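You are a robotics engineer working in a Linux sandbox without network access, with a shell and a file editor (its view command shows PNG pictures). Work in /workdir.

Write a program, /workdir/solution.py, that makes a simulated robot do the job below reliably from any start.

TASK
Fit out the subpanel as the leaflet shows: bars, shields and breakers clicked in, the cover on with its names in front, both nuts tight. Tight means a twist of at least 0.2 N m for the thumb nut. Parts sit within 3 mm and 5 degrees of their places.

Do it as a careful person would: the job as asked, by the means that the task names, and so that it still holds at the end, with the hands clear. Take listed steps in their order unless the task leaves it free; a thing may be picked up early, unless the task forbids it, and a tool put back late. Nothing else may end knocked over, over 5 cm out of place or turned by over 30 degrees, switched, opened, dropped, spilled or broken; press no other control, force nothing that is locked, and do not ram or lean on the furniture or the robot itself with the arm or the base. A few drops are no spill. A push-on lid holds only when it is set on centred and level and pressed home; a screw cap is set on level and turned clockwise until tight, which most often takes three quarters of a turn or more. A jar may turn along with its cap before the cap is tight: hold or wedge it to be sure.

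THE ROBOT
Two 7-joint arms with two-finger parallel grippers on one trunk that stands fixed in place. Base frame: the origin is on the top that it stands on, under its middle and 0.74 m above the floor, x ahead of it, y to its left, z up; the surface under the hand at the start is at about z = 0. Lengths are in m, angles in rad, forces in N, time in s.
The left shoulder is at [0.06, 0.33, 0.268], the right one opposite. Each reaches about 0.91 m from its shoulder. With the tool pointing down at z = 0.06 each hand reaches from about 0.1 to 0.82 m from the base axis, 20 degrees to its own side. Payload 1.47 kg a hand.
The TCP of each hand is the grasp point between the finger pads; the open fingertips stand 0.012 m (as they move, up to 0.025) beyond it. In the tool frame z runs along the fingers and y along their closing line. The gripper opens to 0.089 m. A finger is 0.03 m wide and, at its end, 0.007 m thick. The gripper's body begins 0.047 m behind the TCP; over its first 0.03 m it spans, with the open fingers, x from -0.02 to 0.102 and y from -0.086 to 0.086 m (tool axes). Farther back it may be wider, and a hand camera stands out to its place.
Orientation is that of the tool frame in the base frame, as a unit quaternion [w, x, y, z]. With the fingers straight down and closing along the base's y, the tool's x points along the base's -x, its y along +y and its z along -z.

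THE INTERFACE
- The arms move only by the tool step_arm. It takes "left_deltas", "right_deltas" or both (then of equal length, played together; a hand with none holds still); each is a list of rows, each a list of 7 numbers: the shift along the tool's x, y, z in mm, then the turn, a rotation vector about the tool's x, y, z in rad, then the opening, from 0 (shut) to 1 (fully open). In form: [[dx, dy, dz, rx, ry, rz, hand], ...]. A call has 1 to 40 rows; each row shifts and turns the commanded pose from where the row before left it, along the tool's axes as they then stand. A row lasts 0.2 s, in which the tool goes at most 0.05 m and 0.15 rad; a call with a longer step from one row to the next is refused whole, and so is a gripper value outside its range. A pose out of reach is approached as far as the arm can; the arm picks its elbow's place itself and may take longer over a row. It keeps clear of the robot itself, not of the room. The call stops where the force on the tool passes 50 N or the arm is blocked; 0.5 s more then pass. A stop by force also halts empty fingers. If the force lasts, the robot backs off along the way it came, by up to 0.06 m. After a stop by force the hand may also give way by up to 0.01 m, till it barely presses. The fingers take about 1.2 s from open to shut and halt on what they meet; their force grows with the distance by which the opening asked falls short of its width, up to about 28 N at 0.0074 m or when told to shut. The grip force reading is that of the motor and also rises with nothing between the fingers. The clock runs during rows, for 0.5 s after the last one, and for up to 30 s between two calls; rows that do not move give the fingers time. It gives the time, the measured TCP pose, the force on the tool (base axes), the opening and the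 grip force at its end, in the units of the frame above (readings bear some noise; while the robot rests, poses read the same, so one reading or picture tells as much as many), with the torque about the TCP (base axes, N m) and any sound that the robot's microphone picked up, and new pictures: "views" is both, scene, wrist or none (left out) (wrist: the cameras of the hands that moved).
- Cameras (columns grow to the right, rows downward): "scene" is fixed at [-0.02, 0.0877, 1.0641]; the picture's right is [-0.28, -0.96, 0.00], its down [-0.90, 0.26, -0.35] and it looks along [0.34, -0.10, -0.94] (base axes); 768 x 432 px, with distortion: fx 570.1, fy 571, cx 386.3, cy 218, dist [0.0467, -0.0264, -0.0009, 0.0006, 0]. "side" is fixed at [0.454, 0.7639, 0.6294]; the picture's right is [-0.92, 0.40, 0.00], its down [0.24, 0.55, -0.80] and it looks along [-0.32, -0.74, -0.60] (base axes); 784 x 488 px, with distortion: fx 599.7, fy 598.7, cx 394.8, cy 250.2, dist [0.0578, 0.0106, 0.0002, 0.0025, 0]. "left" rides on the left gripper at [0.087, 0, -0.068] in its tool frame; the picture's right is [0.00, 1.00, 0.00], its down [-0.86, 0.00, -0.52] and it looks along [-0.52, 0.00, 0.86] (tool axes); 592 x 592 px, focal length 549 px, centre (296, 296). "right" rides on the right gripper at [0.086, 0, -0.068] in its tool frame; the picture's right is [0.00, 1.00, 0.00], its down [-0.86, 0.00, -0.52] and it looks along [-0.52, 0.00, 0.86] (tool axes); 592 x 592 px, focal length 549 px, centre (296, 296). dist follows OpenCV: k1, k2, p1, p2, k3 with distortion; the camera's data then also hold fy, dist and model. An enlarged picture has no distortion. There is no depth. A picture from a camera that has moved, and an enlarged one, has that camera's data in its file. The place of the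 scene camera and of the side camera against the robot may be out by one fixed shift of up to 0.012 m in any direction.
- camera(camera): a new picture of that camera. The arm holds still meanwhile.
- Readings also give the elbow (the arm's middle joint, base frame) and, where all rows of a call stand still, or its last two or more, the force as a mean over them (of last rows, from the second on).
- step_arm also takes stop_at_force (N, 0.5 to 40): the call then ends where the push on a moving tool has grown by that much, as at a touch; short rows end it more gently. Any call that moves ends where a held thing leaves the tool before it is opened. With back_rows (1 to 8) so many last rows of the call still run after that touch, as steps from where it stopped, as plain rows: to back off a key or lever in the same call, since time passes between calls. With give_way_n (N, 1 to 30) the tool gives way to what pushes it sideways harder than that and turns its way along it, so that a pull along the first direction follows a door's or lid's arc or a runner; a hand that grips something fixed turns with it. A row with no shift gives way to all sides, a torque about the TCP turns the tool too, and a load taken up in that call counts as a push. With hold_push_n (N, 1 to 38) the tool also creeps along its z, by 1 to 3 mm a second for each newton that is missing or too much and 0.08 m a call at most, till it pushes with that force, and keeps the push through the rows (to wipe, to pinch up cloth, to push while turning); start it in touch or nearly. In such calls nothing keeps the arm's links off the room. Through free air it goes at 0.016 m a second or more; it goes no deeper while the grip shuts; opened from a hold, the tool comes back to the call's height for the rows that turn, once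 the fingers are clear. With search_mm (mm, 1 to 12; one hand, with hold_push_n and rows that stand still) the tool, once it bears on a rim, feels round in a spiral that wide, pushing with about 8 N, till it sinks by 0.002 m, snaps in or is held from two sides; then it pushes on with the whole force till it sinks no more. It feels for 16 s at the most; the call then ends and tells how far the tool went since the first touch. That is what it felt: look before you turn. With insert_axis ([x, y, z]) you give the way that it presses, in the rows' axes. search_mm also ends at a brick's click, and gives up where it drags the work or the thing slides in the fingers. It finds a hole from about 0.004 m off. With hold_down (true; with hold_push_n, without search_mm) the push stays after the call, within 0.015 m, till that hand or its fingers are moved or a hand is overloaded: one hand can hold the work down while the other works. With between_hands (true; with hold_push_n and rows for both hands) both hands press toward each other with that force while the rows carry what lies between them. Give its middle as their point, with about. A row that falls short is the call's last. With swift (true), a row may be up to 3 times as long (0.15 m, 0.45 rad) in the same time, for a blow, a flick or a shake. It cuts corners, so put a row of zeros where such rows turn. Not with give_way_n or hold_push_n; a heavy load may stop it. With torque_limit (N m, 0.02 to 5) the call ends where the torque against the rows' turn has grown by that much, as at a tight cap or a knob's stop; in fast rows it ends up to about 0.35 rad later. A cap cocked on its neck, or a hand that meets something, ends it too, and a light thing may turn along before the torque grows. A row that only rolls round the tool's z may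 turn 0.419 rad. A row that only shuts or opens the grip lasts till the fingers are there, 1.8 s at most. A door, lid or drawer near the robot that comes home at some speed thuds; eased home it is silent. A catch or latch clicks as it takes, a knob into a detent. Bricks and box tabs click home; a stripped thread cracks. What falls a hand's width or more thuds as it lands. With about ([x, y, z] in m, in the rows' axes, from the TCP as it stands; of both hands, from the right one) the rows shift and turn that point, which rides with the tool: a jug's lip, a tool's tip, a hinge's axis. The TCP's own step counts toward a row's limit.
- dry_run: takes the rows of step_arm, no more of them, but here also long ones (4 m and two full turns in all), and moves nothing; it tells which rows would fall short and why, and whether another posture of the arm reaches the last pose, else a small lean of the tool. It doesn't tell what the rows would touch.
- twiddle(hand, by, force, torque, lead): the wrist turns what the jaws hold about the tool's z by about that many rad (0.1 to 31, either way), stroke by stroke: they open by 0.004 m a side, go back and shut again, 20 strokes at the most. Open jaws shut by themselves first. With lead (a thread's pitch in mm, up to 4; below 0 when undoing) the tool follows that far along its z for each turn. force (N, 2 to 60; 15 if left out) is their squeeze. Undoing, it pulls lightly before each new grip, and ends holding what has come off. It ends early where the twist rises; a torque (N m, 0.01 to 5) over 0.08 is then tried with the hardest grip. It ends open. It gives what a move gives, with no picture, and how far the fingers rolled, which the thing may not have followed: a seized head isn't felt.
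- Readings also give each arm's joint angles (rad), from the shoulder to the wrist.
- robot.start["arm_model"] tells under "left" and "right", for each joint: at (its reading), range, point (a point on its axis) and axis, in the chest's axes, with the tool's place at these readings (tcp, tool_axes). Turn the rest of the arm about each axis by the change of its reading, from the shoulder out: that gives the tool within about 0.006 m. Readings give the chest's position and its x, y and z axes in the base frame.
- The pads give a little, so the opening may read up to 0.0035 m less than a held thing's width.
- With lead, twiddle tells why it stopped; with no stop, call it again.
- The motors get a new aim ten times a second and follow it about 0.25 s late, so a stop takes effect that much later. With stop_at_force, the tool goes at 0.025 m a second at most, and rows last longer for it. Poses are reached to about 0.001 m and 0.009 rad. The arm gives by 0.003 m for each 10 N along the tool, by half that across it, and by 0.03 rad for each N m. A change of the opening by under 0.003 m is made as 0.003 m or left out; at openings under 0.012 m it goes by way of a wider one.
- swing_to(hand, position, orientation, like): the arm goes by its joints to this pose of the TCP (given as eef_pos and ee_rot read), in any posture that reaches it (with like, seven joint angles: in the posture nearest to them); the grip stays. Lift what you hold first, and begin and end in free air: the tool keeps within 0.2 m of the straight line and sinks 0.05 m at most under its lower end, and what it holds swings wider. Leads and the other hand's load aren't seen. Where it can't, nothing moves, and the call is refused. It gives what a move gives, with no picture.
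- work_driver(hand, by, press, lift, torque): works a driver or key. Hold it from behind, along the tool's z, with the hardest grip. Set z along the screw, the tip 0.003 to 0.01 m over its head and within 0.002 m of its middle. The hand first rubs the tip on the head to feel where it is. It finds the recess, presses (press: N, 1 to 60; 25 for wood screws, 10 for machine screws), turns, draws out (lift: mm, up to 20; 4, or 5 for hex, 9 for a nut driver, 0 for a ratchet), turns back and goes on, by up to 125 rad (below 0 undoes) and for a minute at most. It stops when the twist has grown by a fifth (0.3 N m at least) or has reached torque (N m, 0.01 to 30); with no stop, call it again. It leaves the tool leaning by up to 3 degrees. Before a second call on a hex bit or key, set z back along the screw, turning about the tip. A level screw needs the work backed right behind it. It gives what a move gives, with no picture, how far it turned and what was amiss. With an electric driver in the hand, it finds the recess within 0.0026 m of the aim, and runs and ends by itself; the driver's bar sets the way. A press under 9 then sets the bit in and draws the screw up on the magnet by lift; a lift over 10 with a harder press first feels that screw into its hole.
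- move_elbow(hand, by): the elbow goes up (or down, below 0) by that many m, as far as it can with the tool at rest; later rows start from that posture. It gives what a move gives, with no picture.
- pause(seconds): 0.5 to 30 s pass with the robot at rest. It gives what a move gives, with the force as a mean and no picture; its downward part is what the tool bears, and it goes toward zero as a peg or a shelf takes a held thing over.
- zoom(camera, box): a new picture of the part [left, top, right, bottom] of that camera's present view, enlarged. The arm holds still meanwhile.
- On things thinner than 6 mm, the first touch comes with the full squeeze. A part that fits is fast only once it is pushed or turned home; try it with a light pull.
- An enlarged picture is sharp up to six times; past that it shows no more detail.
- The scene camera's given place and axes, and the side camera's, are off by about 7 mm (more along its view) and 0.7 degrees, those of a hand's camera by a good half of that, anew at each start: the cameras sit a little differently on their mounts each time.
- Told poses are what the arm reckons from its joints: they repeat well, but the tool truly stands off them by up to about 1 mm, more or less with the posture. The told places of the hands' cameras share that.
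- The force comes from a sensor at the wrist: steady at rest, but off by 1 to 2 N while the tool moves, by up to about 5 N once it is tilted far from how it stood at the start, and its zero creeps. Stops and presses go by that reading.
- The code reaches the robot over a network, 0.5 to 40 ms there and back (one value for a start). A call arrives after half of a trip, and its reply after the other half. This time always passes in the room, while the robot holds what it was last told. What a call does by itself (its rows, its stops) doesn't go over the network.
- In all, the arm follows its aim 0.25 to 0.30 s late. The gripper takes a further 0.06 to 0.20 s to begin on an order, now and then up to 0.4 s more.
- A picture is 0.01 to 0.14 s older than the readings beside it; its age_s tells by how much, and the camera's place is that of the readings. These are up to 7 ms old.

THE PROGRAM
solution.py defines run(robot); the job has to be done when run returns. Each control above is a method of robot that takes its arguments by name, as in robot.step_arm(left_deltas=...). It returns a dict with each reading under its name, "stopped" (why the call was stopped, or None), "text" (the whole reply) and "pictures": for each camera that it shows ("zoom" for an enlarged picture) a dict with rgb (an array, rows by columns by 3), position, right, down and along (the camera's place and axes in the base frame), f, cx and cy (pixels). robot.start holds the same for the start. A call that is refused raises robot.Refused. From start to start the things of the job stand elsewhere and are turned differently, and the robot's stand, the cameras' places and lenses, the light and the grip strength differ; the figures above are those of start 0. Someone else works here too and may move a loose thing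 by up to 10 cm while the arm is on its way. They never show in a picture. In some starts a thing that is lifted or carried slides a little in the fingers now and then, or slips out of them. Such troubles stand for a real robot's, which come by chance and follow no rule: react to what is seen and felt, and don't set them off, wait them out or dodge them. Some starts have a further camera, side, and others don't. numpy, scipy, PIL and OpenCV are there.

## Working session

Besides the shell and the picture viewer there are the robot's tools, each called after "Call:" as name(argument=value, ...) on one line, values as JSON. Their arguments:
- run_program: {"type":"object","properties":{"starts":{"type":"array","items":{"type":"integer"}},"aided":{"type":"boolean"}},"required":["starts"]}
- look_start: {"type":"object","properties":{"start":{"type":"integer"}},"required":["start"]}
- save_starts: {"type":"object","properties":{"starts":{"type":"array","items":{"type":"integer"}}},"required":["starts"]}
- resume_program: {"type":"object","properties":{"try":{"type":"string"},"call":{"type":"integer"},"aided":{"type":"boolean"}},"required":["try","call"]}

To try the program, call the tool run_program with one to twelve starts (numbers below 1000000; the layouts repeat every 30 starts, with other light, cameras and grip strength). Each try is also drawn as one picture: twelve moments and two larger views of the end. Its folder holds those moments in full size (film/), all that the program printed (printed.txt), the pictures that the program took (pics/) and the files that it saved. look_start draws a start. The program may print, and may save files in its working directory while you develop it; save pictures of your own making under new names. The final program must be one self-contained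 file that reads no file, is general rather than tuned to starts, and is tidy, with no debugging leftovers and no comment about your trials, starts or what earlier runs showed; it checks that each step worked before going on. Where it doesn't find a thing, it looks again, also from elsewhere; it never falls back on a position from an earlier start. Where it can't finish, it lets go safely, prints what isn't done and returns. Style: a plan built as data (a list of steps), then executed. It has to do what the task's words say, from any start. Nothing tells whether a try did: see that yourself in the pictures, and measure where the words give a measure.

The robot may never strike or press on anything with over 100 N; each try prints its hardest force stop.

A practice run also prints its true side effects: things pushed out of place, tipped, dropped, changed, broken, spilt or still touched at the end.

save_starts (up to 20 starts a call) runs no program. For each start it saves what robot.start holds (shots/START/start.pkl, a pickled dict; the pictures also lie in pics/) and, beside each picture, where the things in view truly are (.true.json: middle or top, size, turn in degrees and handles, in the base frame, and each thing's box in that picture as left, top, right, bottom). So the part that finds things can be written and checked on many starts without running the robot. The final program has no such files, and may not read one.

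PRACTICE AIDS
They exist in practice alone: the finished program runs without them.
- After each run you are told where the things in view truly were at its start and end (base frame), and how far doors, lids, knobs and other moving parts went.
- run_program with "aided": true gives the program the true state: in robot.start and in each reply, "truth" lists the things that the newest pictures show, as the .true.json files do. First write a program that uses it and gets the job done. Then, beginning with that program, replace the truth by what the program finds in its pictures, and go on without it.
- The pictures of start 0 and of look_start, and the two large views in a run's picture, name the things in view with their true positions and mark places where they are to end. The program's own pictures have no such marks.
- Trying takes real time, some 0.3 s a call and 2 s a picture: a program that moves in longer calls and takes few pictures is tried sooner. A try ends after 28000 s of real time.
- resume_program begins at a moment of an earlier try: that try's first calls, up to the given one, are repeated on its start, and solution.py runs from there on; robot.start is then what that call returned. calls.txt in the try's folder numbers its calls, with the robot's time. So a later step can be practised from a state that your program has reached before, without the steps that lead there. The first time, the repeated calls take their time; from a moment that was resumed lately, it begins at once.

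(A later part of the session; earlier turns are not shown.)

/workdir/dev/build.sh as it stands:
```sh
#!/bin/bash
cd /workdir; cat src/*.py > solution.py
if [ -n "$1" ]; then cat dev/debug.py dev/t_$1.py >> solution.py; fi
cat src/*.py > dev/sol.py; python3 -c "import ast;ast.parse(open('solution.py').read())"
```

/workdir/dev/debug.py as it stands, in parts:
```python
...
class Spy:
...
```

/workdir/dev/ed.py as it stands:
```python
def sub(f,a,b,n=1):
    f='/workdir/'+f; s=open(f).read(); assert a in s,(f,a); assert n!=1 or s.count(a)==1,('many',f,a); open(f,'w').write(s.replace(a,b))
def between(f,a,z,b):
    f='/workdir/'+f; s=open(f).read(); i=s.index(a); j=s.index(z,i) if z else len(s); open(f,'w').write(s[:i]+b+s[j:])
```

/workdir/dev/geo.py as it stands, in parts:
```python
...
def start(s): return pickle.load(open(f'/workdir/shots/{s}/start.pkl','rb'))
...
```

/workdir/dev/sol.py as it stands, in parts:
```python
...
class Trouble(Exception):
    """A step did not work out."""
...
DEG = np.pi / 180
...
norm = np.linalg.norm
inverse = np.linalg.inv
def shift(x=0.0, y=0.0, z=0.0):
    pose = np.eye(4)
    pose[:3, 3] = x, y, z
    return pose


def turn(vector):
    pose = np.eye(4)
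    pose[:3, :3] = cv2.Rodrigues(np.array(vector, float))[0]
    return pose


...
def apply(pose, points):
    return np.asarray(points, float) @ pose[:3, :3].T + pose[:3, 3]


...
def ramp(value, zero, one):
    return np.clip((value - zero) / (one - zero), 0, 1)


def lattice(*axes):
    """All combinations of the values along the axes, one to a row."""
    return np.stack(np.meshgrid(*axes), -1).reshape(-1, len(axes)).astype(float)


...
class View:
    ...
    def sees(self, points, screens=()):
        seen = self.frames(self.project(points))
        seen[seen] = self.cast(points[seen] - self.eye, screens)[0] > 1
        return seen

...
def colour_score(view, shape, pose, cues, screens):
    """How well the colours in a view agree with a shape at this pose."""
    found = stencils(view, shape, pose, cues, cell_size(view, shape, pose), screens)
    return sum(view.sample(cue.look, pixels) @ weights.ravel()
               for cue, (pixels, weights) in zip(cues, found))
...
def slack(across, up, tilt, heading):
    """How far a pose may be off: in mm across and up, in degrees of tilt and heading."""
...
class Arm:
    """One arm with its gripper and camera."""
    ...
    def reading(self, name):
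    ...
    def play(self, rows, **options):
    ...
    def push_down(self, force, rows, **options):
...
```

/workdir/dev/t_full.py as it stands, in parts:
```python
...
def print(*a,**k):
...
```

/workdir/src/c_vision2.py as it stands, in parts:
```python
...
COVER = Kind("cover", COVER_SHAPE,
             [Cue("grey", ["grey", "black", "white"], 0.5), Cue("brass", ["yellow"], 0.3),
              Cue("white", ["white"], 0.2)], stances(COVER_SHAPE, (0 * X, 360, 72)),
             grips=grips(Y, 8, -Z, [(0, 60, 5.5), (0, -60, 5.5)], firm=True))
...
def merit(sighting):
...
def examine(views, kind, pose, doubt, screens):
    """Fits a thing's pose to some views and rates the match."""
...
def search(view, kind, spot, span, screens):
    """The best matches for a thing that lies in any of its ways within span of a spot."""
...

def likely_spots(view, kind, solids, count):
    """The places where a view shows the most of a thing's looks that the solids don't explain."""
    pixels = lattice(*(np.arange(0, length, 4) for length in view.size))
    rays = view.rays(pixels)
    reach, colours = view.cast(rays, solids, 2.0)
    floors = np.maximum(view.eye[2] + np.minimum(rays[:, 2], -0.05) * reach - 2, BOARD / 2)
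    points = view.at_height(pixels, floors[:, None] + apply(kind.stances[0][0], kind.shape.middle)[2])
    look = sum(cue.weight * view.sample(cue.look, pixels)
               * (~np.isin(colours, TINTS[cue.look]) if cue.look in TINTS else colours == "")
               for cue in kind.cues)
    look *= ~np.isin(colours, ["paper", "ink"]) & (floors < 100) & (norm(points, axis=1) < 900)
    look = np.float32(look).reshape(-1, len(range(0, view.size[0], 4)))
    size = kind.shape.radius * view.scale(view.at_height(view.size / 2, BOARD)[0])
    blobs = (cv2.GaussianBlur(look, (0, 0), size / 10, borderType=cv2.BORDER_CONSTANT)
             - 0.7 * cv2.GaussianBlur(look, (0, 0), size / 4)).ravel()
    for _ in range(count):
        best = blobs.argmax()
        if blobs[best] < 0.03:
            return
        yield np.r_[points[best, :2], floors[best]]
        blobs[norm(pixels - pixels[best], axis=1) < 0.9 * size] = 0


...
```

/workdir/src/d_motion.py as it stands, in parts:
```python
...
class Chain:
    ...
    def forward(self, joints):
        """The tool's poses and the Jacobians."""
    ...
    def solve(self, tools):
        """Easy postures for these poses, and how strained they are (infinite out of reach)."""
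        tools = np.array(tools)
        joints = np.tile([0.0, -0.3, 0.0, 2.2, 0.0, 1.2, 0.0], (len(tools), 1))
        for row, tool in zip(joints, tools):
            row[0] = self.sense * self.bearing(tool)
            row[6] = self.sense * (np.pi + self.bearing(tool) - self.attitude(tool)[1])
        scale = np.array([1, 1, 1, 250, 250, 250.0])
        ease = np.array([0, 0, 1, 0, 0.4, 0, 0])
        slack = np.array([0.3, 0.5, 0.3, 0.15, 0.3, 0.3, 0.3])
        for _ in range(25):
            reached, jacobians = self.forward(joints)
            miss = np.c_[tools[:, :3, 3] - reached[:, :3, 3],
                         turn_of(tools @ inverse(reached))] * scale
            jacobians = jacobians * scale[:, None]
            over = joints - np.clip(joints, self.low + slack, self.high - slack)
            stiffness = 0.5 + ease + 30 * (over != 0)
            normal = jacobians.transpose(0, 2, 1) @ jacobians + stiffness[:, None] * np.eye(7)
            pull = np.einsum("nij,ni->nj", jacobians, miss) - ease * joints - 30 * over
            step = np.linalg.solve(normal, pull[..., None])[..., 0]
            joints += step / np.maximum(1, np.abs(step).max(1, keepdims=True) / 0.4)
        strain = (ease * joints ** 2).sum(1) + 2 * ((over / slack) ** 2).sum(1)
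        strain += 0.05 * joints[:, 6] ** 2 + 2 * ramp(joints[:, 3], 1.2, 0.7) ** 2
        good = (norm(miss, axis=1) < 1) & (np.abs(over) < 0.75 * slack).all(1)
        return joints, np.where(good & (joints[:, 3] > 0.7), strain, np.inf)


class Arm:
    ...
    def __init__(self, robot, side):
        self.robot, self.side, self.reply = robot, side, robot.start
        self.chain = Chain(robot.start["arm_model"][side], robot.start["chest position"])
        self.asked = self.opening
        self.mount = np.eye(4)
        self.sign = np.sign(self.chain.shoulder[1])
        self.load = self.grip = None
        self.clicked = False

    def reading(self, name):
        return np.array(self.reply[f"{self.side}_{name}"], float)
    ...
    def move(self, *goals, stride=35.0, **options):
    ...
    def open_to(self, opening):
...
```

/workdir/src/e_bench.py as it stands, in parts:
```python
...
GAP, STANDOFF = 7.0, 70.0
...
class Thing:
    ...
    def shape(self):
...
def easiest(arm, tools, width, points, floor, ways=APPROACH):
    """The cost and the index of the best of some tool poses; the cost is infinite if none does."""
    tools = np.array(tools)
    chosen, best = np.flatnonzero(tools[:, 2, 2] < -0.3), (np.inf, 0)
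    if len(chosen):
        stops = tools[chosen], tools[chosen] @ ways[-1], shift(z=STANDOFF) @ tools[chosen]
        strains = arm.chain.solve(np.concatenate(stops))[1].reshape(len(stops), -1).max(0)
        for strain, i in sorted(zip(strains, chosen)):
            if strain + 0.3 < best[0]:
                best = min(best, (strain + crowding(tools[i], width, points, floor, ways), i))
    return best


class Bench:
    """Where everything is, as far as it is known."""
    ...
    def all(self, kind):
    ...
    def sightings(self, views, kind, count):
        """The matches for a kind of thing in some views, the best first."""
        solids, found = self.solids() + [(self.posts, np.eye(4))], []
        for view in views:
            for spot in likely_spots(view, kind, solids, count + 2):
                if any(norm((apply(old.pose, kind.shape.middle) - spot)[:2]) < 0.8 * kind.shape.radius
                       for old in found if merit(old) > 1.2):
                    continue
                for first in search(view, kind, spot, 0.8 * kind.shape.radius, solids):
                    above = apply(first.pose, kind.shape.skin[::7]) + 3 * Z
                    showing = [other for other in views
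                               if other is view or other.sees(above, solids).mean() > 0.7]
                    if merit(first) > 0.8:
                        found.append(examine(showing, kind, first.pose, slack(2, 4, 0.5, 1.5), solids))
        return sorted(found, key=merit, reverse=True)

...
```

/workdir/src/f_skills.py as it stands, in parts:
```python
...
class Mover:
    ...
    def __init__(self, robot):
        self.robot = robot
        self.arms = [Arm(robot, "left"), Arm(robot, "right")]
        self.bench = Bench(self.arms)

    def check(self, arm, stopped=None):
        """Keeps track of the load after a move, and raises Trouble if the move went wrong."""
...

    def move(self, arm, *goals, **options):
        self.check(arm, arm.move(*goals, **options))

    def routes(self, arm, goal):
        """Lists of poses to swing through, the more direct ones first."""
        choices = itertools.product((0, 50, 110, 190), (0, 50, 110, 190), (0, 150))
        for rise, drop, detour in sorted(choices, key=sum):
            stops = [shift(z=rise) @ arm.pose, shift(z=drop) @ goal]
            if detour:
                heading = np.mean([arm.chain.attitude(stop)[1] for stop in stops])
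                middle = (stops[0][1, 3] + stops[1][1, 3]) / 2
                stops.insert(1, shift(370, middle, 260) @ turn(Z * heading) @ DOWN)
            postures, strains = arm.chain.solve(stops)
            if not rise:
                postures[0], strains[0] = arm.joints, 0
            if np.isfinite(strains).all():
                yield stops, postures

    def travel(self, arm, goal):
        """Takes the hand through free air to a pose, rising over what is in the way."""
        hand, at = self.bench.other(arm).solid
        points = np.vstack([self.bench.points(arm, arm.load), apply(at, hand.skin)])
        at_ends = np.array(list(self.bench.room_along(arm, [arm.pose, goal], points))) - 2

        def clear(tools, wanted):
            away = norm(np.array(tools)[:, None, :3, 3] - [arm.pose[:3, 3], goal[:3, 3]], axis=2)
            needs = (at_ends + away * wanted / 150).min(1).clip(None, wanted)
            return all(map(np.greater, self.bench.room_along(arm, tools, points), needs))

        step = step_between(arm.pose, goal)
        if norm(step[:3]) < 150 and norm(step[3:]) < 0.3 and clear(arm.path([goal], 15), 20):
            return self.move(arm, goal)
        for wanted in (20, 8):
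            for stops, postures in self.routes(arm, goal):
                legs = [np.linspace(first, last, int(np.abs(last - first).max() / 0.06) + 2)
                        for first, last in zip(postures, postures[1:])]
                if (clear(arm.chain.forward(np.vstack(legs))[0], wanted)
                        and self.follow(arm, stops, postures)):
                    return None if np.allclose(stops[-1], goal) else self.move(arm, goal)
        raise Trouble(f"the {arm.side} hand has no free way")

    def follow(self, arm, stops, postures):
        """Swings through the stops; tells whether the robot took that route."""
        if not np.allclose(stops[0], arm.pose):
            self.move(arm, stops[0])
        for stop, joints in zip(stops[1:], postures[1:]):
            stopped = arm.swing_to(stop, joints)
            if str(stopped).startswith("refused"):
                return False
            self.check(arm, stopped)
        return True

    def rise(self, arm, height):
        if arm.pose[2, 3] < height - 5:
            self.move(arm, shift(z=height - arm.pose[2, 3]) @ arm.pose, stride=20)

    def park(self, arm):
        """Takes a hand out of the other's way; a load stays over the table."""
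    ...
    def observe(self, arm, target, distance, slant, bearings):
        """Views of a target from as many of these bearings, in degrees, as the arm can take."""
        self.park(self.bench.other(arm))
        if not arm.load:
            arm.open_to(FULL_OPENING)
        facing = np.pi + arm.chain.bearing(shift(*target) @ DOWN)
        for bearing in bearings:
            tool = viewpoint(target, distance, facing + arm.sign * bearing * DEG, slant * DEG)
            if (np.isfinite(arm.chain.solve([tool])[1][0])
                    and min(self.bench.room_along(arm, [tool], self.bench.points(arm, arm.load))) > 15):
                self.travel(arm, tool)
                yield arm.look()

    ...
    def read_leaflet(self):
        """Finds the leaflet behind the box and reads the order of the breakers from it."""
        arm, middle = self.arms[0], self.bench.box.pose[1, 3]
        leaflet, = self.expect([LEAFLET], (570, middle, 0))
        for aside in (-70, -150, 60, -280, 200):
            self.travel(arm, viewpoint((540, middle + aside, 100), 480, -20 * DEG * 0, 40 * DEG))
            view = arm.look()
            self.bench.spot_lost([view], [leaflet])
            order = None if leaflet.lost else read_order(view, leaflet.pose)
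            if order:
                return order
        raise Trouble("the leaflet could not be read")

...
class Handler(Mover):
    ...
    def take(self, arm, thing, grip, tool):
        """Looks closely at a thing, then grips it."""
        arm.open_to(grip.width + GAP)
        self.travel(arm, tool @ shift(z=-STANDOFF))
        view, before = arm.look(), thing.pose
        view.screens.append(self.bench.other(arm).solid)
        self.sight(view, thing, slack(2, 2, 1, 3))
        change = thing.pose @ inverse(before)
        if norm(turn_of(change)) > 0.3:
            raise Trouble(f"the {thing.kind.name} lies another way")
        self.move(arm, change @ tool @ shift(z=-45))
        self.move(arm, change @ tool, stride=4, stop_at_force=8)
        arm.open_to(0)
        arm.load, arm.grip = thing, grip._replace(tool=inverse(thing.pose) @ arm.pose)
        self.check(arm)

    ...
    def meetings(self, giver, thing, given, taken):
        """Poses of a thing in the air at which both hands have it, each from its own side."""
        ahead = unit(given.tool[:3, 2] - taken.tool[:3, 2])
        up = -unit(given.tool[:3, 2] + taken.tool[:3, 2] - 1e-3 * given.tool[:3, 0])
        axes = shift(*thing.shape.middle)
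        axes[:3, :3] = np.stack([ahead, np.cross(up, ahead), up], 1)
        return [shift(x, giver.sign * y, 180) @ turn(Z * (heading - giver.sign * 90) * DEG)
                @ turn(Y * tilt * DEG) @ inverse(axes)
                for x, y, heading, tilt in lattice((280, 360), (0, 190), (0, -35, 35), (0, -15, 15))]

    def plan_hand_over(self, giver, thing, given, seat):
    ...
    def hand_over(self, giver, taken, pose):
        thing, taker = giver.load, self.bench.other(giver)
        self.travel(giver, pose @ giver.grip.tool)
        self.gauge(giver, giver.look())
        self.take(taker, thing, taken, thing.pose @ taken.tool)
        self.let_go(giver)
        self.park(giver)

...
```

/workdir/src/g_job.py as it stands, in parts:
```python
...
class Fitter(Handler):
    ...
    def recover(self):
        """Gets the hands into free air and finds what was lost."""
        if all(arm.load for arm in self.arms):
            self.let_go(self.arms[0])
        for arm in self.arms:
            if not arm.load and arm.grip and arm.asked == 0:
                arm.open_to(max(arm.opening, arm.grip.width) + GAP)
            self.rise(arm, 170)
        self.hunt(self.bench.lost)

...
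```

View /workdir/start0/pics/000_side.png

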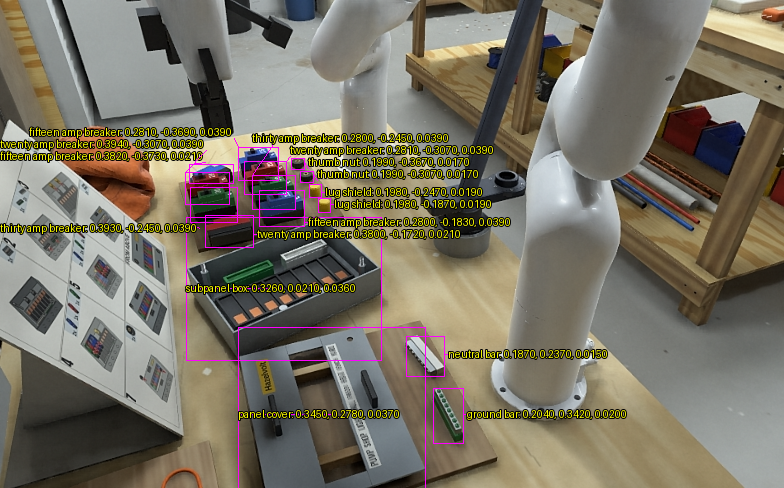

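```bash
cd /workdir/dev && cat ed.py && python3 - <<'EOF'
from ed import *
sub('src/d_motion.py',"""        strain += 0.05 * joints[:, 6] ** 2 + 2 * ramp(joints[:, 3], 1.2, 0.7) ** 2
""","""        strain += (2 * ramp(joints[:, 3], 1.2, 0.7) ** 2 + ramp(joints[:, 5], 0.25, -0.1)
                   + 0.05 * joints[:, 6] ** 2)
""")
sub('src/d_motion.py',"""        self.load = self.grip = None
        self.clicked = False
""","""        self.load = self.grip = None
        self.clicked = False
        self.aim, self.setbacks = self.pose, []
""")
sub('src/e_bench.py',"""        for strain, i in sorted(zip(strains, chosen)):
""","""        for setback in arm.setbacks:
            strains += 1.5 * (np.abs((tools[chosen] - setback) @ shift(100, 100, 100)[:, 3]).max(1) < 30)
        for strain, i in sorted(zip(strains, chosen)):
""")
between('src/f_skills.py',"    def move(self, arm, *goals","    def routes(",'''    def move(self, arm, *goals, **options):
        self.check(arm, arm.move(*goals, **options))
        if norm((arm.pose - goals[-1])[:3, 3]) > 6:
            raise Trouble(f"the {arm.side} hand fell short")

''')
between('src/f_skills.py',"        for wanted in (20, 8):","    def rise(",'''        for wanted in (20, 8):
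            for stops, postures in self.routes(arm, goal):
                legs = [np.linspace(first, last, int(np.abs(last - first).max() / 0.06) + 2)
                        for first, last in zip(postures, postures[1:])]
                if clear(arm.chain.forward(np.vstack(legs))[0], wanted):
                    self.rise(arm, stops[0][2, 3])
                    for stop, joints in zip(stops[1:], postures[1:]):
                        self.swing_to(arm, stop, joints)
                    return None if np.allclose(stops[-1], goal) else self.move(arm, goal)
        raise Trouble(f"the {arm.side} hand has no free way")

    def swing_to(self, arm, goal, joints, halvings=3):
        """Swings to a posture, in shorter legs where the robot won't do it in one."""
        stopped = arm.swing_to(goal, joints)
        if not str(stopped).startswith("refused"):
            self.check(arm, stopped)
        elif halvings:
            halfway = (arm.joints + joints) / 2
            self.swing_to(arm, arm.chain.forward(halfway[None])[0][0], halfway, halvings - 1)
            self.swing_to(arm, goal, joints, halvings - 1)
        else:
            self.move(arm, goal, stride=15)

''')
sub('src/f_skills.py',"-20 * DEG * 0","0")
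sub('src/f_skills.py',"""        return [shift(x, giver.sign * y, 180) @ turn(Z * (heading - giver.sign * 90) * DEG)
                @ turn(Y * tilt * DEG) @ inverse(axes)
                for x, y, heading, tilt in lattice((280, 360), (0, 190), (0, -35, 35), (0, -15, 15))]
""","""        choices = lattice((280, 360), (0, 190), (0, 25), (0, -35, 35), (0, -15, 15))
        return [shift(x, giver.sign * y, 180) @ turn(Y * lean * DEG)
                @ turn(Z * (heading - giver.sign * 90) * DEG) @ turn(Y * tilt * DEG) @ inverse(axes)
                for x, y, lean, heading, tilt in choices]
""")
sub('src/f_skills.py',"""        arm.open_to(grip.width + GAP)
        self.travel(arm, tool @ shift(z=-STANDOFF))
""","""        arm.open_to(grip.width + GAP)
        self.aimed = arm, tool
        self.travel(arm, tool @ shift(z=-STANDOFF))
""")
sub('src/d_motion.py',"        self.aim, self.setbacks = self.pose, []\n","        self.setbacks = []\n")
sub('src/f_skills.py',"""        self.bench = Bench(self.arms)
""","""        self.bench = Bench(self.arms)
        self.aimed = None
""")
sub('src/f_skills.py',"""        self.travel(giver, pose @ giver.grip.tool)
""","""        self.travel(giver, pose @ giver.grip.tool)
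""")
sub('src/g_job.py',"""        self.park(self.bench.other(arm))
        if step.kind is COVER:""","""        self.park(self.bench.other(arm))
        self.aimed = arm, goal
        if step.kind is COVER:""")
sub('src/g_job.py',"""        if all(arm.load for arm in self.arms):
""","""        if self.aimed:
            arm, tool = self.aimed
            arm.setbacks.append(tool)
        if all(arm.load for arm in self.arms):
""")
between('src/e_bench.py',"                for first in search(view","        return sorted(found",'''                for first in search(view, kind, spot, 0.8 * kind.shape.radius, solids):
                    if merit(first) > 0.8:
                        found.append(confirm(view, views, kind, first.pose, solids))
''')
sub('src/c_vision2.py',"def likely_spots(",'''def confirm(view, views, kind, pose, screens):
    """Fits a match from one view to all that show it; the others tell how high it lies."""
    points = apply(pose, kind.shape.skin)
    others = [other for other in views
              if other is not view and other.sees(points[::7] + 3 * Z, screens).mean() > 0.7]
    if others:
        ray = apply(pose, kind.shape.middle) - view.eye
        rises = [rise for rise in range(-15, 31, 3) if points[:, 2].min() + rise > -3] or [0]
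        pose = max((shift(*ray * rise / ray[2]) @ pose for rise in rises),
                   key=lambda moved: sum(colour_score(other, kind.shape, moved, kind.cues, screens)
                                         for other in others))
    return examine([view, *others], kind, pose, slack(2, 3, 0.5, 1.5), screens)


def likely_spots(''')
EOF
sed -n 1,14p ob.py; cat vt.py; ./build.sh full
```

```text
def sub(f,a,b,n=1):
    f='/workdir/'+f; s=open(f).read(); assert a in s,(f,a); assert n!=1 or s.count(a)==1,('many',f,a); open(f,'w').write(s.replace(a,b))
def between(f,a,z,b):
    f='/workdir/'+f; s=open(f).read(); i=s.index(a); j=s.index(z,i) if z else len(s); open(f,'w').write(s[:i]+b+s[j:])
from dims2 import *
import re
KINDS={k.name:k for k in (BOX,COVER,SHIELD,NUT,NEUTRAL_BAR,GROUND_BAR,AMP_15,AMP_20,AMP_30)}
def files(run):
    d=glob.glob(f'/workdir/runs/{run}')[0]
    calls=[int(m) for m in re.findall(r'#(\d+) (?:camera|zoom)',open(d+'/log.txt').read())]
    return d,dict(zip(calls,[f for f in sorted(glob.glob(d+'/pics/*.png'),key=lambda f:int(f.split('/')[-1].split('_')[0])) if '/000_' not in f]))
def load(run):
    d,F=files(run); out=[]; V={}
    for call,vp,hand,name,guess,pose,others in pickle.load(open(d+'/obs.pkl','rb')):
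        if call not in V:
            V[call]=v=View(geo.pic(F[call]),screens=[(hand_shape(round(o)),p) for o,p in hand]); v.pose=vp; v.call=call; v.hand=hand
        out.append((V[call],KINDS[name],guess,pose,[(KINDS[n].shape,p) for n,p in others]))
    return out
import sys; sys.path.insert(0,'/workdir/dev')
from sol import *
import pickle, geo, time, glob
from montage import montage
np.set_printoptions(precision=2, suppress=True, linewidth=200)
def fmt(p): return f"{p[:3,3].round(1)} r{(turn_of(p)/DEG).round(2)}"
def fstep(s): return f"{s[:3].round(2)} {(s[3:]/DEG).round(2)}"
def data(run): return pickle.load(open(glob.glob(f'/workdir/runs/{run}/data.pkl')[0],'rb'))
def mkview(d,mount=np.eye(4)): return View(d['pic'],mount,[(hand_shape(round(d['opening'])),d['tool'])] if 'tool' in d else [])
def overlay(view,items,z=2,crop=None):
    im=cv2.resize(view.rgb[...,::-1].clip(0,255).astype(np.uint8),None,fx=z,fy=z,interpolation=cv2.INTER_CUBIC); allp=[]
    for shape,pose in items:
        p=Probe(view,shape,pose,5,[i for i in items if i[1] is not pose])
        if not len(p.points): continue
        off,w=p.match(np.zeros(len(p.points)),0.8); allp.append(p.pixels)
        for q,k in zip(p.pixels,w): cv2.circle(im,tuple(int(a) for a in np.rint(((q+.5)*z-.5)*16)),12,(0,255,255) if k>0.25 else (255,0,255),-1,cv2.LINE_AA,4)
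    if crop:
        c=(view.project(apply(items[0][1],items[0][0].middle))*z); im=cv2.getRectSubPix(im,(crop,crop),tuple(map(float,c)))
    return im
def true_box(s):
    t=[t for t in geo.truth(s%30) if t['name']=='subpanel box'][0]
    return shift(t['centre'][0]*1000,t['centre'][1]*1000,0)@turn(Z*t['yaw']*DEG)
```

Call:
run_program(starts=[1], aided=true)

```text
start 1: the program ran to its end; ended at 210 s after 103 calls; force stops 0; side effects: none; picture: runs/013_start1/film.png
truly, at the start (base frame, m): subpanel box middle [0.299, 0.015, 0.036], turned -95.0 degrees; panel cover middle [0.34, 0.315, 0.037], turned -85.0 degrees; neutral bar middle [0.184, 0.226, 0.015], turned -174.0 degrees; ground bar middle [0.19, 0.356, 0.02], turned -85.0 degrees; lug shield middle [0.189, -0.22, 0.019], turned -88.0 degrees; lug shield middle [0.191, -0.28, 0.019], turned -88.0 degrees; thirty amp breaker middle [0.386, -0.273, 0.039], turned -88.0 degrees; twenty amp breaker middle [0.274, -0.338, 0.039], turned -88.0 degrees; fifteen amp breaker middle [0.389, -0.397, 0.039], turned -88.0 degrees; fifteen amp breaker middle [0.271, -0.214, 0.039], turned -88.0 degrees; twenty amp breaker middle [0.384, -0.211, 0.039], turned -88.0 degrees; thirty amp breaker middle [0.273, -0.276, 0.039], turned -88.0 degrees; twenty amp breaker middle [0.387, -0.335, 0.039], turned -88.0 degrees; fifteen amp breaker middle [0.277, -0.415, 0.021], turned 66.0 degrees; thumb nut middle [0.2, -0.333, 0.017], turned -122.0 degrees; thumb nut middle [0.194, -0.4, 0.017], turned -88.0 degrees
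truly, at the end (base frame, m): subpanel box middle [0.297, 0.016, 0.036], turned -95.0 degrees; panel cover middle [0.34, 0.315, 0.037], turned -85.0 degrees; neutral bar middle [0.242, 0.087, 0.033], turned 85.0 degrees; ground bar middle [0.19, 0.356, 0.02], turned -85.0 degrees; lug shield middle [0.189, -0.22, 0.019], turned -88.0 degrees; lug shield middle [0.191, -0.28, 0.019], turned -88.0 degrees; thirty amp breaker middle [0.386, -0.273, 0.039], turned -88.0 degrees; twenty amp breaker middle [0.274, -0.338, 0.039], turned -88.0 degrees; fifteen amp breaker middle [0.389, -0.397, 0.039], turned -88.0 degrees; fifteen amp breaker middle [0.271, -0.214, 0.039], turned -88.0 degrees; twenty amp breaker middle [0.384, -0.211, 0.039], turned -88.0 degrees; thirty amp breaker middle [0.273, -0.276, 0.039], turned -88.0 degrees; twenty amp breaker middle [0.387, -0.335, 0.039], turned -88.0 degrees; fifteen amp breaker middle [0.277, -0.415, 0.021], turned 66.0 degrees; thumb nut middle [0.2, -0.333, 0.017], turned -122.0 degrees; thumb nut middle [0.194, -0.4, 0.017], turned -88.0 degrees
neutral bar in the white socket: the left hand fell short
neutral bar in the white socket: the left hand fell short
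neutral bar in the white socket: the left hand fell short
neutral bar in the white socket: the left hand fell short
neutral bar in the white socket: the left hand fell short
neutral bar in the white socket: the left hand fell short
Stopping: neutral bar in the white socket failed 6 times.
Not done: neutral bar in the white socket; ground bar in the green socket; shield on lug 1; shield on lug 2; 30 A breaker in slot 1; 20 A breaker in slot 2; 15 A breaker in slot 3; 15 A breaker in slot 4; 20 A breaker in slot 5; 30 A breaker in slot 6; 20 A breaker in slot 7; 15 A breaker in slot 8; cover on; nut 1 tight; nut 2 tight
```

```bash
cd /workdir && grep -E "found.* bar" runs/013_start1/log.txt; sed -n '/^== neutral/,$p' runs/013_start1/log.txt | cut -c1-330 | head -48
```

```text
   found neutral bar [184.  226.7  13.2] ERR [ 0.   0.7 -1.8] tilt 90/90
   found ground bar [190.5 356.3  21.8] ERR [0.5 0.3 1.8] tilt 0/0
== neutral bar in the white socket cpu 26
  take right neutral bar [184. 227.  13.] w 70 dir [ 0.   -0.97  0.26] cpu 34
  #41 step_ r t99.4 p[ 482.7 -390.2  320.8] F[-0.4, 0.1, 0.5] M[-0.01, -0.04, 0.01] o76.8/0.0 q[-0.12 -0.2   0.07  2.   -0.18  1.33  1.53]  
  #42 swing r t101.8 p[187.1 199.9  99.3] F[0.2, 0.2, 0.6] M[-0.04, 0.02, 0.02] o76.8/0.1 q[1.27 0.29 0.05 2.16 0.17 0.46 2.64] {'hand': 'right'} 
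  #43 camera {'camera': 'right'} 
   fit neutral bar [-0.28  0.51  1.68] [ 0.29 -0.1   0.59] 0.79/0.90 ERR [-0.4  1.2 -0. ] tilt 90/90
  #44 step_ r t102.6 p[185.8 207.3  77.8] F[-0.3, 0.3, 0.8] M[-0.06, -0.04, 0.01] o76.8/0.1 q[1.26 0.35 0.07 2.15 0.2  0.4  2.6 ]  
  #45 step_ r t105.6 p[184.7 217.8  32.8] F[-0.4, 0.4, 0.5] M[-0.07, -0.05, 0.01] o76.8/0.0 q[1.27 0.48 0.07 2.1  0.2  0.31 2.59] {'stop_at_force': 8} 
  #46 step_ r t107.2 p[184.3 217.2  33.4] F[-0.4, 0.4, 0.7] M[-0.04, -0.01, 0.01] o69.9/27.3 q[1.27 0.48 0.07 2.11 0.2  0.31 2.6 ]  
  #47 step_ r t108.7 p[183.9 217.1 102.8] F[-0.1, 0.3, 0.5] M[-0.06, -0.02, 0.01] o69.9/26.6 q[1.29 0.32 0.04 2.1  0.17 0.48 2.63]  
  hand_over [ 279.8 -195.7  170. ] r[ -15.   -35.4 -134.4]
  #48 swing r t110.8 p[370.3   4.5 260.4] F[0.3, -0.1, 0.2] M[0.0, 0.06, 0.0] o69.9/26.7 q[ 0.97 -0.07 -0.15  2.02 -0.01  1.18  2.17] {'hand': 'right'} 
  #49 swing r t113.5 p[ 292.  -207.4  178.2] F[-1.2, 0.3, 0.5] M[-0.07, -0.11, -0.06] o69.9/26.6 q[-0.21  0.28  0.02  2.33  0.7   1.86  0.69] {'hand': 'right'} 
  #50 camera {'camera': 'right'} 
   fit neutral bar [-0.45  0.89 -0.36] [-0.67 -0.47 -0.07] 0.50/0.94 ERR [-0.4  1.8  1.5] tilt 31/31
   fit neutral bar [-0.48  0.98 -0.31] [-0.65 -0.45 -0.08] 0.51/0.94 ERR [-0.4  1.9  1.5] tilt 31/31
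  take left neutral bar [ 280. -189.  179.] w 8 dir [ 0.  0. -1.] cpu 35
  #51 step_ l t115.4 p[139.7 590.  290. ] F[-0.1, -0.1, 0.1] M[0.03, 0.0, 0.0] o15.1/0.1 q[-1.23 -0.73 -0.03  2.48 -0.02  1.39 -0.21]  
  #52 swing l t118.9 p[ 280.6 -140.5  262.5] F[0.4, 0.5, -0.3] M[-0.07, 0.08, -0.05] o15.1/0.0 q[ 1.05 -0.13  0.02  2.26  0.48  0.6   1.44] {'hand': 'left'} 
  #53 camera {'camera': 'left'} 
   fit neutral bar [ 0.51 -1.45 -0.36] [ 0.49  0.48 -0.21] 0.21/0.71 ERR [0.2 0.3 1.2] tilt 31/30
  #54 step_ l t119.7 p[ 281.8 -154.1  240.9] F[0.1, 0.6, 0.4] M[-0.04, 0.03, -0.03] o15.1/0.1 q[ 1.06 -0.07  0.03  2.25  0.52  0.54  1.42]  
  #55 step_ l t122.7 p[ 281.  -177.1  201.8] F[0.2, 0.3, -0.2] M[-0.03, 0.05, -0.01] o15.1/0.1 q[1.07 0.06 0.05 2.22 0.56 0.45 1.39] {'stop_at_force': 8} 
  #56 step_ l t123.8 p[ 280.9 -177.3  201.1] F[-0.3, 0.8, -0.1] M[-0.02, 0.05, -0.11] o8.1/27.9 q[1.07 0.06 0.05 2.22 0.56 0.45 1.39]  
  #57 step_ r t125.0 p[ 292.1 -207.4  178.4] F[-1.2, 0.1, 0.5] M[-0.03, -0.09, -0.09] o76.8/0.1 q[-0.21  0.28  0.02  2.33  0.7   1.86  0.69]  
  #58 step_ r t126.3 p[ 336.4 -260.2  186.3] F[-1.1, -0.6, 0.3] M[0.0, -0.07, -0.15] o76.8/0.0 q[-0.28  0.4  -0.03  2.1   0.62  1.99  0.7 ]  
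  #59 swing r t129.1 p[ 140.7 -590.2  289.7] F[-0.3, 0.5, 0.5] M[-0.07, -0.03, 0.0] o76.8/0.0 q[-1.23 -0.72 -0.03  2.48 -0.02  1.39 -0.2 ] {'hand': 'right'} 
  #60 swing l t132.3 p[242.   86.1 129.2] F[-0.2, -0.1, -0.1] M[0.03, -0.03, -0.01] o8.1/27.9 q[ 0.92 -0.43  0.02  2.76  0.01  0.8  -0.72] {'hand': 'left'} 
  #61 camera {'camera': 'left'} 
   fit neutral bar [ 0.34  0.31 -0.3 ] [-0.8   0.37  0.21] 0.29/0.65 ERR [0.3 0.  1.2] tilt 0/1
   fit neutral bar [ 0.22  0.67 -0.57] [-0.53  0.66  0.24] 0.27/0.67 ERR [0.2 0.4 0.9] tilt 0/1
   fit box [ 1.04 -0.07  0.53] [ 0.14 -0.06 -0.51] 0.83/0.83 ERR [-0.5  0.3  0.6] tilt 0/0
  #62 step_ l t133.2 p[243.9  84.8 125.2] F[-0.1, 0.0, -0.1] M[0.01, -0.01, 0.0] o8.1/27.8 q[ 0.92 -0.4   0.02  2.75 -0.01  0.8  -0.72]  
  #63 step_ l t136.7 p[242.7  85.9  67.3] F[-0.2, -0.1, 0.1] M[0.02, -0.01, -0.01] o8.1/27.6 q[ 0.91 -0.23  0.04  2.82 -0.02  0.56 -0.71] {'stop_at_force': 8} 
  #64 step_ l t140.0 p[243.8  85.3  61. ] F[-1.5, -0.5, 4.2] M[-0.07, 0.06, -0.01] o8.1/28.1 q[ 0.9  -0.2   0.03  2.82 -0.01  0.53 -0.72] {'stop_at_force': 5} 
  #65 step_ l t142.6 p[243.4  85.3  58.5] F[-0.6, 1.3, 37.0] M[-0.01, 0.05, -0.01] o8.1/27.8 q[ 0.9  -0.2   0.03  2.83 -0.01  0.5  -0.72] {'hold_push_n': 38, 'give_way_n': 2} {'heard': 'snap'}
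  #66 step_ l t144.1 p[243.3  85.5  58.4] F[-0.2, -0.2, 0.2] M[0.04, -0.01, -0.01] o14.8/0.1 q[ 0.9  -0.2   0.03  2.83 -0.01  0.5  -0.72]  
  #67 step_ l t145.4 p[236.9  91.7 111.3] F[-0.2, -0.4, 0.1] M[0.05, -0.02, -0.01] o14.8/0.0 q[ 0.91 -0.39  0.04  2.79  0.    0.76 -0.73]  
!! neutral bar in the white socket: the left hand fell short
  #68 step_ l t146.6 p[237.3  92.5 169.8] F[-0.2, 0.0, 0.3] M[0.0, -0.02, 0.0] o14.8/0.0 q[ 0.9  -0.53  0.04  2.7   0.01  0.99 -0.73]  
  #69 step_ l t147.7 p[237.4  92.4 169.8] F[-0.3, -0.1, -0.1] M[0.02, -0.03, 0.0] o0.0/22.9 q[ 0.9  -0.52  0.04  2.7   0.01  0.99 -0.73]  
  #70 swing l t152.0 p[243.7  86.3 119.7] F[-0.1, -0.1, 0.0] M[0.03, 0.01, -0.01] o0.0/22.1 q[ 0.9  -0.39  0.02  2.77  0.01  0.77  2.4 ] {'hand': 'left'} 
  #71 step_ l t154.9 p[243.9  86.7  75. ] F[-0.1, 0.1, 0.1] M[0.0, 0.0, 0.0] o0.0/22.5 q[ 0.89 -0.26  0.04  2.82  0.01  0.59  2.39] {'stop_at_force': 6} 
  #72 step_ l t157.8 p[243.8  87.   67. ] F[-0.6, 0.1, 36.6] M[0.06, 0.13, -0.01] o0.0/21.6 q[ 0.89 -0.23  0.04  2.82  0.02  0.56  2.37] {'hold_push_n': 38, 'give_way_n': 2} 
  #73 step_ l t159.0 p[237.5  94.1  98.8] F[-0.2, -0.3, -0.2] M[0.05, -0.01, 0.0] o0.0/22.3 q[ 0.88 -0.36  0.05  2.81  0.03  0.72  2.38]  
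!! neutral bar in the white socket: the left hand fell short
  #74 step_ l t160.1 p[237.6  94.   98.7] F[-0.1, -0.1, -0.1] M[0.02, 0.0, -0.01] o14.8/0.2 q[ 0.88 -0.36  0.05  2.8   0.03  0.72  2.38]  
  #75 step_ l t161.4 p[237.5  94.4 170.1] F[0.0, 0.2, 0.1] M[-0.02, 0.0, -0.01] o14.8/0.1 q[ 0.86 -0.53  0.06  2.7   0.04  1.    2.37]  
```

```bash
cd /workdir && grep -h -A2 "hold_push_n" runs/010_start16/log.txt runs/009_start16/log.txt | cut -c1-200 | head -40; cat > dev/t_press.py <<'EOF'
def run(robot):
    robot.start.setdefault('arm_model',_pk.loads(bytes.fromhex(_ST)))
    r=Spy(robot); arm=Arm(r,'left'); arm.asked=0
    def show(t): print(t,arm.pose[:3,3].round(1),arm.reading('force'))
    show('start')
    arm.push_down(38,10,give_way_n=2); show('pushed'); print(arm.reply['text'][:1500])
    arm.open_to(15); show('open')
    for k in range(3): arm.play([[0,0,-1,0,0,0,15/88.9]]); show('up 1')
    arm.play([[0,0,-20,0,0,0,15/88.9]]*2); show('up 40')
    arm.open_to(0); arm.move(shift(z=-25)@arm.pose); show('down')
    arm.push_down(38,12); show('pushed, no give')
    for k in range(3): arm.play([[0,0,-1,0,0,0,0]]); show('up 1')
    arm.play([[0,0,-10,0,0,0,0]]); show('up 10')
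    arm.push_down(38,12,give_way_n=2); show('pushed, give')
    for k in range(3): arm.play([[0,0,-1,0,0,0,0]]); show('up 1')
    arm.play([[0,0,-10,0,0,0,0]]); show('up 10')
    arm.push_down(38,12,give_way_n=2); show('pushed, give')
    arm.play([[0,0,-10,0,0,0,0]]*3); show('up 30')
EOF
tail -1 dev/t_swing.py >> dev/t_press.py; dev/build.sh press; sed -n 62,66p runs/013_start1/calls.txt
```

```text
  #39 step_ l t67.3 p[342.7  18.7  61.4] F[1.3, -0.1, 1.0] M[0.04, -0.05, -0.05] o8.0/27.7 q[0.65 0.26 0.06 2.23 0.34 0.9  0.68] {'hold_push_n': 38, 'search_mm': 3} {'stopped': 'stopped in row 9 (left
   press {'search_mm': 3} [ 1.62  0.43 -0.06] [-0.06  0.03  0.11]
  #40 step_ l t68.3 p[342.6  18.8  61.2] F[0.1, -0.1, 0.4] M[0.0, -0.03, 0.0] o14.7/0.0 q[0.65 0.26 0.06 2.23 0.34 0.9  0.68]  
--
  #58 step_ l t97.7 p[243.8 121.9  51.3] F[-2.5, 1.1, 14.3] M[0.01, 0.02, -0.01] o21.6/27.8 q[ 0.83 -0.27  0.02  2.93  0.    0.48 -0.52] {'hold_push_n': 15, 'give_way_n': 2} 
   press [-0.1   0.53  0.4 ] [-0.35 -0.43 -0.27]
  #59 step_ l t99.7 p[243.8 122.   51.5] F[-0.1, -0.1, -0.2] M[0.0, -0.01, 0.0] o29.7/0.1 q[ 0.83 -0.27  0.02  2.93  0.    0.48 -0.52]  
--
  #64 step_ l t108.1 p[246.8 119.4  67.1] F[-1.1, -0.1, 9.1] M[0.04, 0.04, 0.0] o0.0/22.0 q[ 0.83 -0.32  0.02  2.9   0.01  0.56 -0.52] {'hold_push_n': 10, 'give_way_n': 2} 
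   tip 10 [ 2.63 -1.42 -0.61] [-0.3  -0.26 -0.01]
  #65 step_ l t109.8 p[246.5 119.4  65.8] F[-3.5, 1.0, 20.7] M[0.12, 0.08, 0.02] o0.0/22.3 q[ 0.83 -0.32  0.02  2.9   0.01  0.56 -0.52] {'hold_push_n': 20, 'give_way_n': 2} {'heard': 'snap'}
   tip 20 [ 2.33 -1.42 -1.91] [-0.21 -0.34 -0.01]
  #66 step_ l t111.6 p[246.3 119.4  65.7] F[-0.8, 0.6, 29.6] M[0.12, 0.0, 0.02] o0.0/21.9 q[ 0.82 -0.32  0.03  2.91  0.01  0.55 -0.51] {'hold_push_n': 30, 'give_way_n': 2} 
   tip 30 [ 2.13 -1.42 -2.01] [-0.18 -0.66 -0.1 ]
  #67 step_ l t113.3 p[246.3 119.3  65.6] F[-1.0, -0.9, 37.2] M[0.08, 0.05, 0.02] o0.0/22.2 q[ 0.82 -0.32  0.03  2.91  0.01  0.55 -0.51] {'hold_push_n': 38, 'give_way_n': 2} 
   tip 38 [ 2.13 -1.52 -2.11] [-0.02 -0.64 -0.18]
  #68 step_ l t115.0 p[246.2 119.6  65.5] F[-0.3, -0.2, -0.2] M[0.02, -0.04, 0.0] o29.2/0.0 q[ 0.82 -0.32  0.03  2.9   0.    0.56 -0.51]  
--
  #86 step_ l t145.4 p[313.1 133.3  55.3] F[-1.2, -1.7, 14.7] M[-0.06, -0.02, -0.01] o21.6/27.4 q[ 0.75 -0.04 -0.02  2.63 -0.2   0.73 -0.48] {'hold_push_n': 15, 'give_way_n': 2} 
   press [-0.03  1.22  0.91] [-0.15 -0.75 -0.63]
  #87 step_ l t147.5 p[313.  133.3  55.5] F[-0.5, 0.4, -0.2] M[-0.05, -0.08, -0.01] o29.7/0.0 q[ 0.75 -0.04 -0.02  2.63 -0.2   0.73 -0.48]  
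--
  #92 step_ l t156.1 p[311.9 134.8  67.1] F[-1.9, -0.8, 8.6] M[-0.01, 0.02, 0.0] o0.0/22.3 q[ 0.74 -0.18 -0.09  2.77 -0.04  0.56 -0.67] {'hold_push_n': 10, 'give_way_n': 2} 
   tip 10 [-0.11 -0.89 -0.58] [0.03 0.03 0.19]
  #93 step_ l t157.8 p[311.6 134.4  66.9] F[-1.0, 1.6, 19.0] M[0.11, -0.02, -0.01] o0.0/21.9 q[ 0.74 -0.18 -0.08  2.78 -0.04  0.55 -0.66] {'hold_push_n': 20, 'give_way_n': 2} 
   tip 20 [-0.41 -1.29 -0.78] [-0.02 -0.22  0.35]
  #94 step_ l t159.6 p[311.2 135.2  65.9] F[-2.6, 1.0, 29.3] M[0.06, 0.04, 0.0] o0.0/21.8 q[ 0.74 -0.19 -0.09  2.79 -0.03  0.53 -0.67] {'hold_push_n': 30, 'give_way_n': 2} {'heard': 'snap'}
   tip 30 [-0.81 -0.49 -1.78] [-0.58 -0.36  0.19]
  #95 step_ l t161.3 p[311.2 135.2  65.8] F[-2.3, 0.5, 39.4] M[0.11, 0.03, 0.0] o0.0/22.0 q[ 0.74 -0.19 -0.09  2.79 -0.04  0.53 -0.67] {'hold_push_n': 38, 'give_way_n': 2} 
   tip 38 [-0.81 -0.49 -1.88] [-0.33 -0.42  0.19]
  #96 step_ l t163.6 p[310.5 136.2  66.4] F[-0.1, -0.2, -0.1] M[0.01, -0.02, 0.0] o29.7/0.0 q[ 0.74 -0.19 -0.08  2.78 -0.04  0.55 -0.67]  
--
  #114 step_ l t192.6 p[208.7  52.   77.4] F[-4.4, 5.1, 36.6] M[0.3, 0.12, 0.04] o46.0/27.9 q[ 1.05 -0.23  0.03  2.78  0.02  0.59  1.26] {'hold_push_n': 38, 'give_way_n': 6} {'heard': 'snap'}
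   press {'give_way_n': 6} [-1.02  0.05 -2.23] [-0.36 -0.3  -0.01]
  #115 step_ l t194.9 p[208.5  52.2  77.4] F[-0.2, 0.1, -0.1] M[-0.02, -0.03, -0.02] o53.1/0.1 q[ 1.04 -0.23  0.04  2.78  0.02  0.59  1.26]  
--
  #133 step_ l t222.0 p[232.3  58.6  77.3] F[-0.7, 3.2, 37.8] M[0.08, 0.14, -0.03] o46.0/26.8 q[ 0.98 -0.21  0.02  2.76  0.    0.59  1.2 ] {'hold_push_n': 38, 'give_way_n': 2} {'heard': 'snap'}
   press {'give_way_n': 2} [-0.19  0.3  -0.95] [-0.05  0.66  0.06]
  #134 step_ l t224.0 p[232.2  58.7  77.2] F[-0.2, -0.1, -0.2] M[0.01, -0.05, 0.0] o53.1/0.2 q[ 0.98 -0.21  0.03  2.76  0.01  0.59  1.2 ]  
--
62 133.2 s step_arm
63 136.7 s step_arm
64 140.0 s step_arm
65 142.6 s step_arm
66 144.1 s step_arm
```

Call:
resume_program(try="013_start1", call=64)

```text
start 1: the program ran to its end; ended at 165 s after 20 calls; force stops 2, the hardest at 56 N; side effects: none; picture: runs/014_start1/film.png
truly, at the start (base frame, m): subpanel box middle [0.299, 0.015, 0.036], turned -95.0 degrees; panel cover middle [0.34, 0.315, 0.037], turned -85.0 degrees; neutral bar middle [0.184, 0.226, 0.015], turned -174.0 degrees; ground bar middle [0.19, 0.356, 0.02], turned -85.0 degrees; lug shield middle [0.189, -0.22, 0.019], turned -88.0 degrees; lug shield middle [0.191, -0.28, 0.019], turned -88.0 degrees; thirty amp breaker middle [0.386, -0.273, 0.039], turned -88.0 degrees; twenty amp breaker middle [0.274, -0.338, 0.039], turned -88.0 degrees; fifteen amp breaker middle [0.389, -0.397, 0.039], turned -88.0 degrees; fifteen amp breaker middle [0.271, -0.214, 0.039], turned -88.0 degrees; twenty amp breaker middle [0.384, -0.211, 0.039], turned -88.0 degrees; thirty amp breaker middle [0.273, -0.276, 0.039], turned -88.0 degrees; twenty amp breaker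 middle [0.387, -0.335, 0.039], turned -88.0 degrees; fifteen amp breaker middle [0.277, -0.415, 0.021], turned 66.0 degrees; thumb nut middle [0.2, -0.333, 0.017], turned -122.0 degrees; thumb nut middle [0.194, -0.4, 0.017], turned -88.0 degrees
truly, at the end (base frame, m): subpanel box middle [0.297, 0.016, 0.036], turned -95.0 degrees; panel cover middle [0.34, 0.315, 0.037], turned -85.0 degrees; neutral bar middle [0.242, 0.087, 0.033], turned 85.0 degrees; ground bar middle [0.19, 0.356, 0.02], turned -85.0 degrees; lug shield middle [0.189, -0.22, 0.019], turned -88.0 degrees; lug shield middle [0.191, -0.28, 0.019], turned -88.0 degrees; thirty amp breaker middle [0.386, -0.273, 0.039], turned -88.0 degrees; twenty amp breaker middle [0.274, -0.338, 0.039], turned -88.0 degrees; fifteen amp breaker middle [0.389, -0.397, 0.039], turned -88.0 degrees; fifteen amp breaker middle [0.271, -0.214, 0.039], turned -88.0 degrees; twenty amp breaker middle [0.384, -0.211, 0.039], turned -88.0 degrees; thirty amp breaker middle [0.273, -0.276, 0.039], turned -88.0 degrees; twenty amp breaker middle [0.387, -0.335, 0.039], turned -88.0 degrees; fifteen amp breaker middle [0.277, -0.415, 0.021], turned 66.0 degrees; thumb nut middle [0.2, -0.333, 0.017], turned -122.0 degrees; thumb nut middle [0.194, -0.4, 0.017], turned -88.0 degrees
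start [243.8  85.2  61. ] [-1.5 -0.5  4.2]
pushed [243.4  85.3  58.7] [-0.9  0.7 36.8]
time_s: 142.6
left_eef_pos: [0.2434, 0.0853, 0.0587]
left_ee_rot: [0.004, -0.674, 0.739, -0.004]
left_force: [-0.9, 0.7, 36.8]
left_mean force: [-3.11, 3.88, 32.22]
left_torque: [0.13, 0.05, 0.01]
left_opening: 0.0081
left_finger_force: 27.5
left_joint angles: [0.904, -0.202, 0.028, 2.833, -0.005, 0.503, -0.726]
left_elbow: [0.0541, 0.3349, 0.5658]
right_eef_pos: [0.1407, -0.5902, 0.2898]
right_ee_rot: [0.0, 0.866, -0.501, 0.001]
right_force: [-0.2, 0.5, 0.5]
right_mean force: [-0.26, 0.43, 0.4]
right_torque: [-0.07, -0.01, 0.0]
right_opening: 0.0768
right_finger_force: 0.0
right_joint angles: [-1.234, -0.724, -0.028, 2.477, -0.017, 1.388, -0.202]
right_elbow: [0.0069, -0.1839, 0.522]
left joints allow a turn about the tool's z of: [2.443, -4.538]
chest position: [-0.0002, -0.0001, 0.2681]
chest axes: [[1.0, 0.0, 0.0003], [0.0, 1.0, 0.0001], [-0.0003, -0.0001, 1.0]]
heard: snap
open [243.2  85.5  58.6] [-0.2 -0.3  0. ]
up 1 [241.6  88.9  52.2] [-0.1 -0.1  1.1]
up 1 [241.6  89.1  52.9] [ 0.2 -0.1 -0.4]
up 1 [241.9  88.9  53.9] [ 0.   0.  -0.1]
up 40 [241.4  88.5  94.3] [-0.4 -0.1 -0.2]
down [241.3  88.9  69. ] [-0.3 -0.1  0. ]
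pushed, no give [241.8  88.   67.1] [-10.8  14.9  39.2]
up 1 [241.8  87.9  67.4] [-0.3  0.   1.6]
up 1 [241.5  88.4  68.2] [-0.2  0.  -0.1]
up 1 [241.8  88.   69.5] [-0.1  0.  -0.2]
up 10 [241.3  88.6  79. ] [ 0.   0.1 -0.1]
pushed, give [241.3  88.3  67. ] [-0.6  1.1 36.6]
up 1 [240.6  89.   67.1] [-2.1  1.9 36.2]
up 1 [240.6  89.   67. ] [-2.   1.7 36. ]
up 1 [240.6  89.   67.1] [-1.4  0.8 33.7]
up 10 [239.   91.6  67.2] [ 2.5 -4.7  9.7]
pushed, give [238.6  91.7  67. ] [-1.6  0.3 39.1]
up 30 [230.5 100.8  77.5] [-0.1  0.1 -0.1]
```

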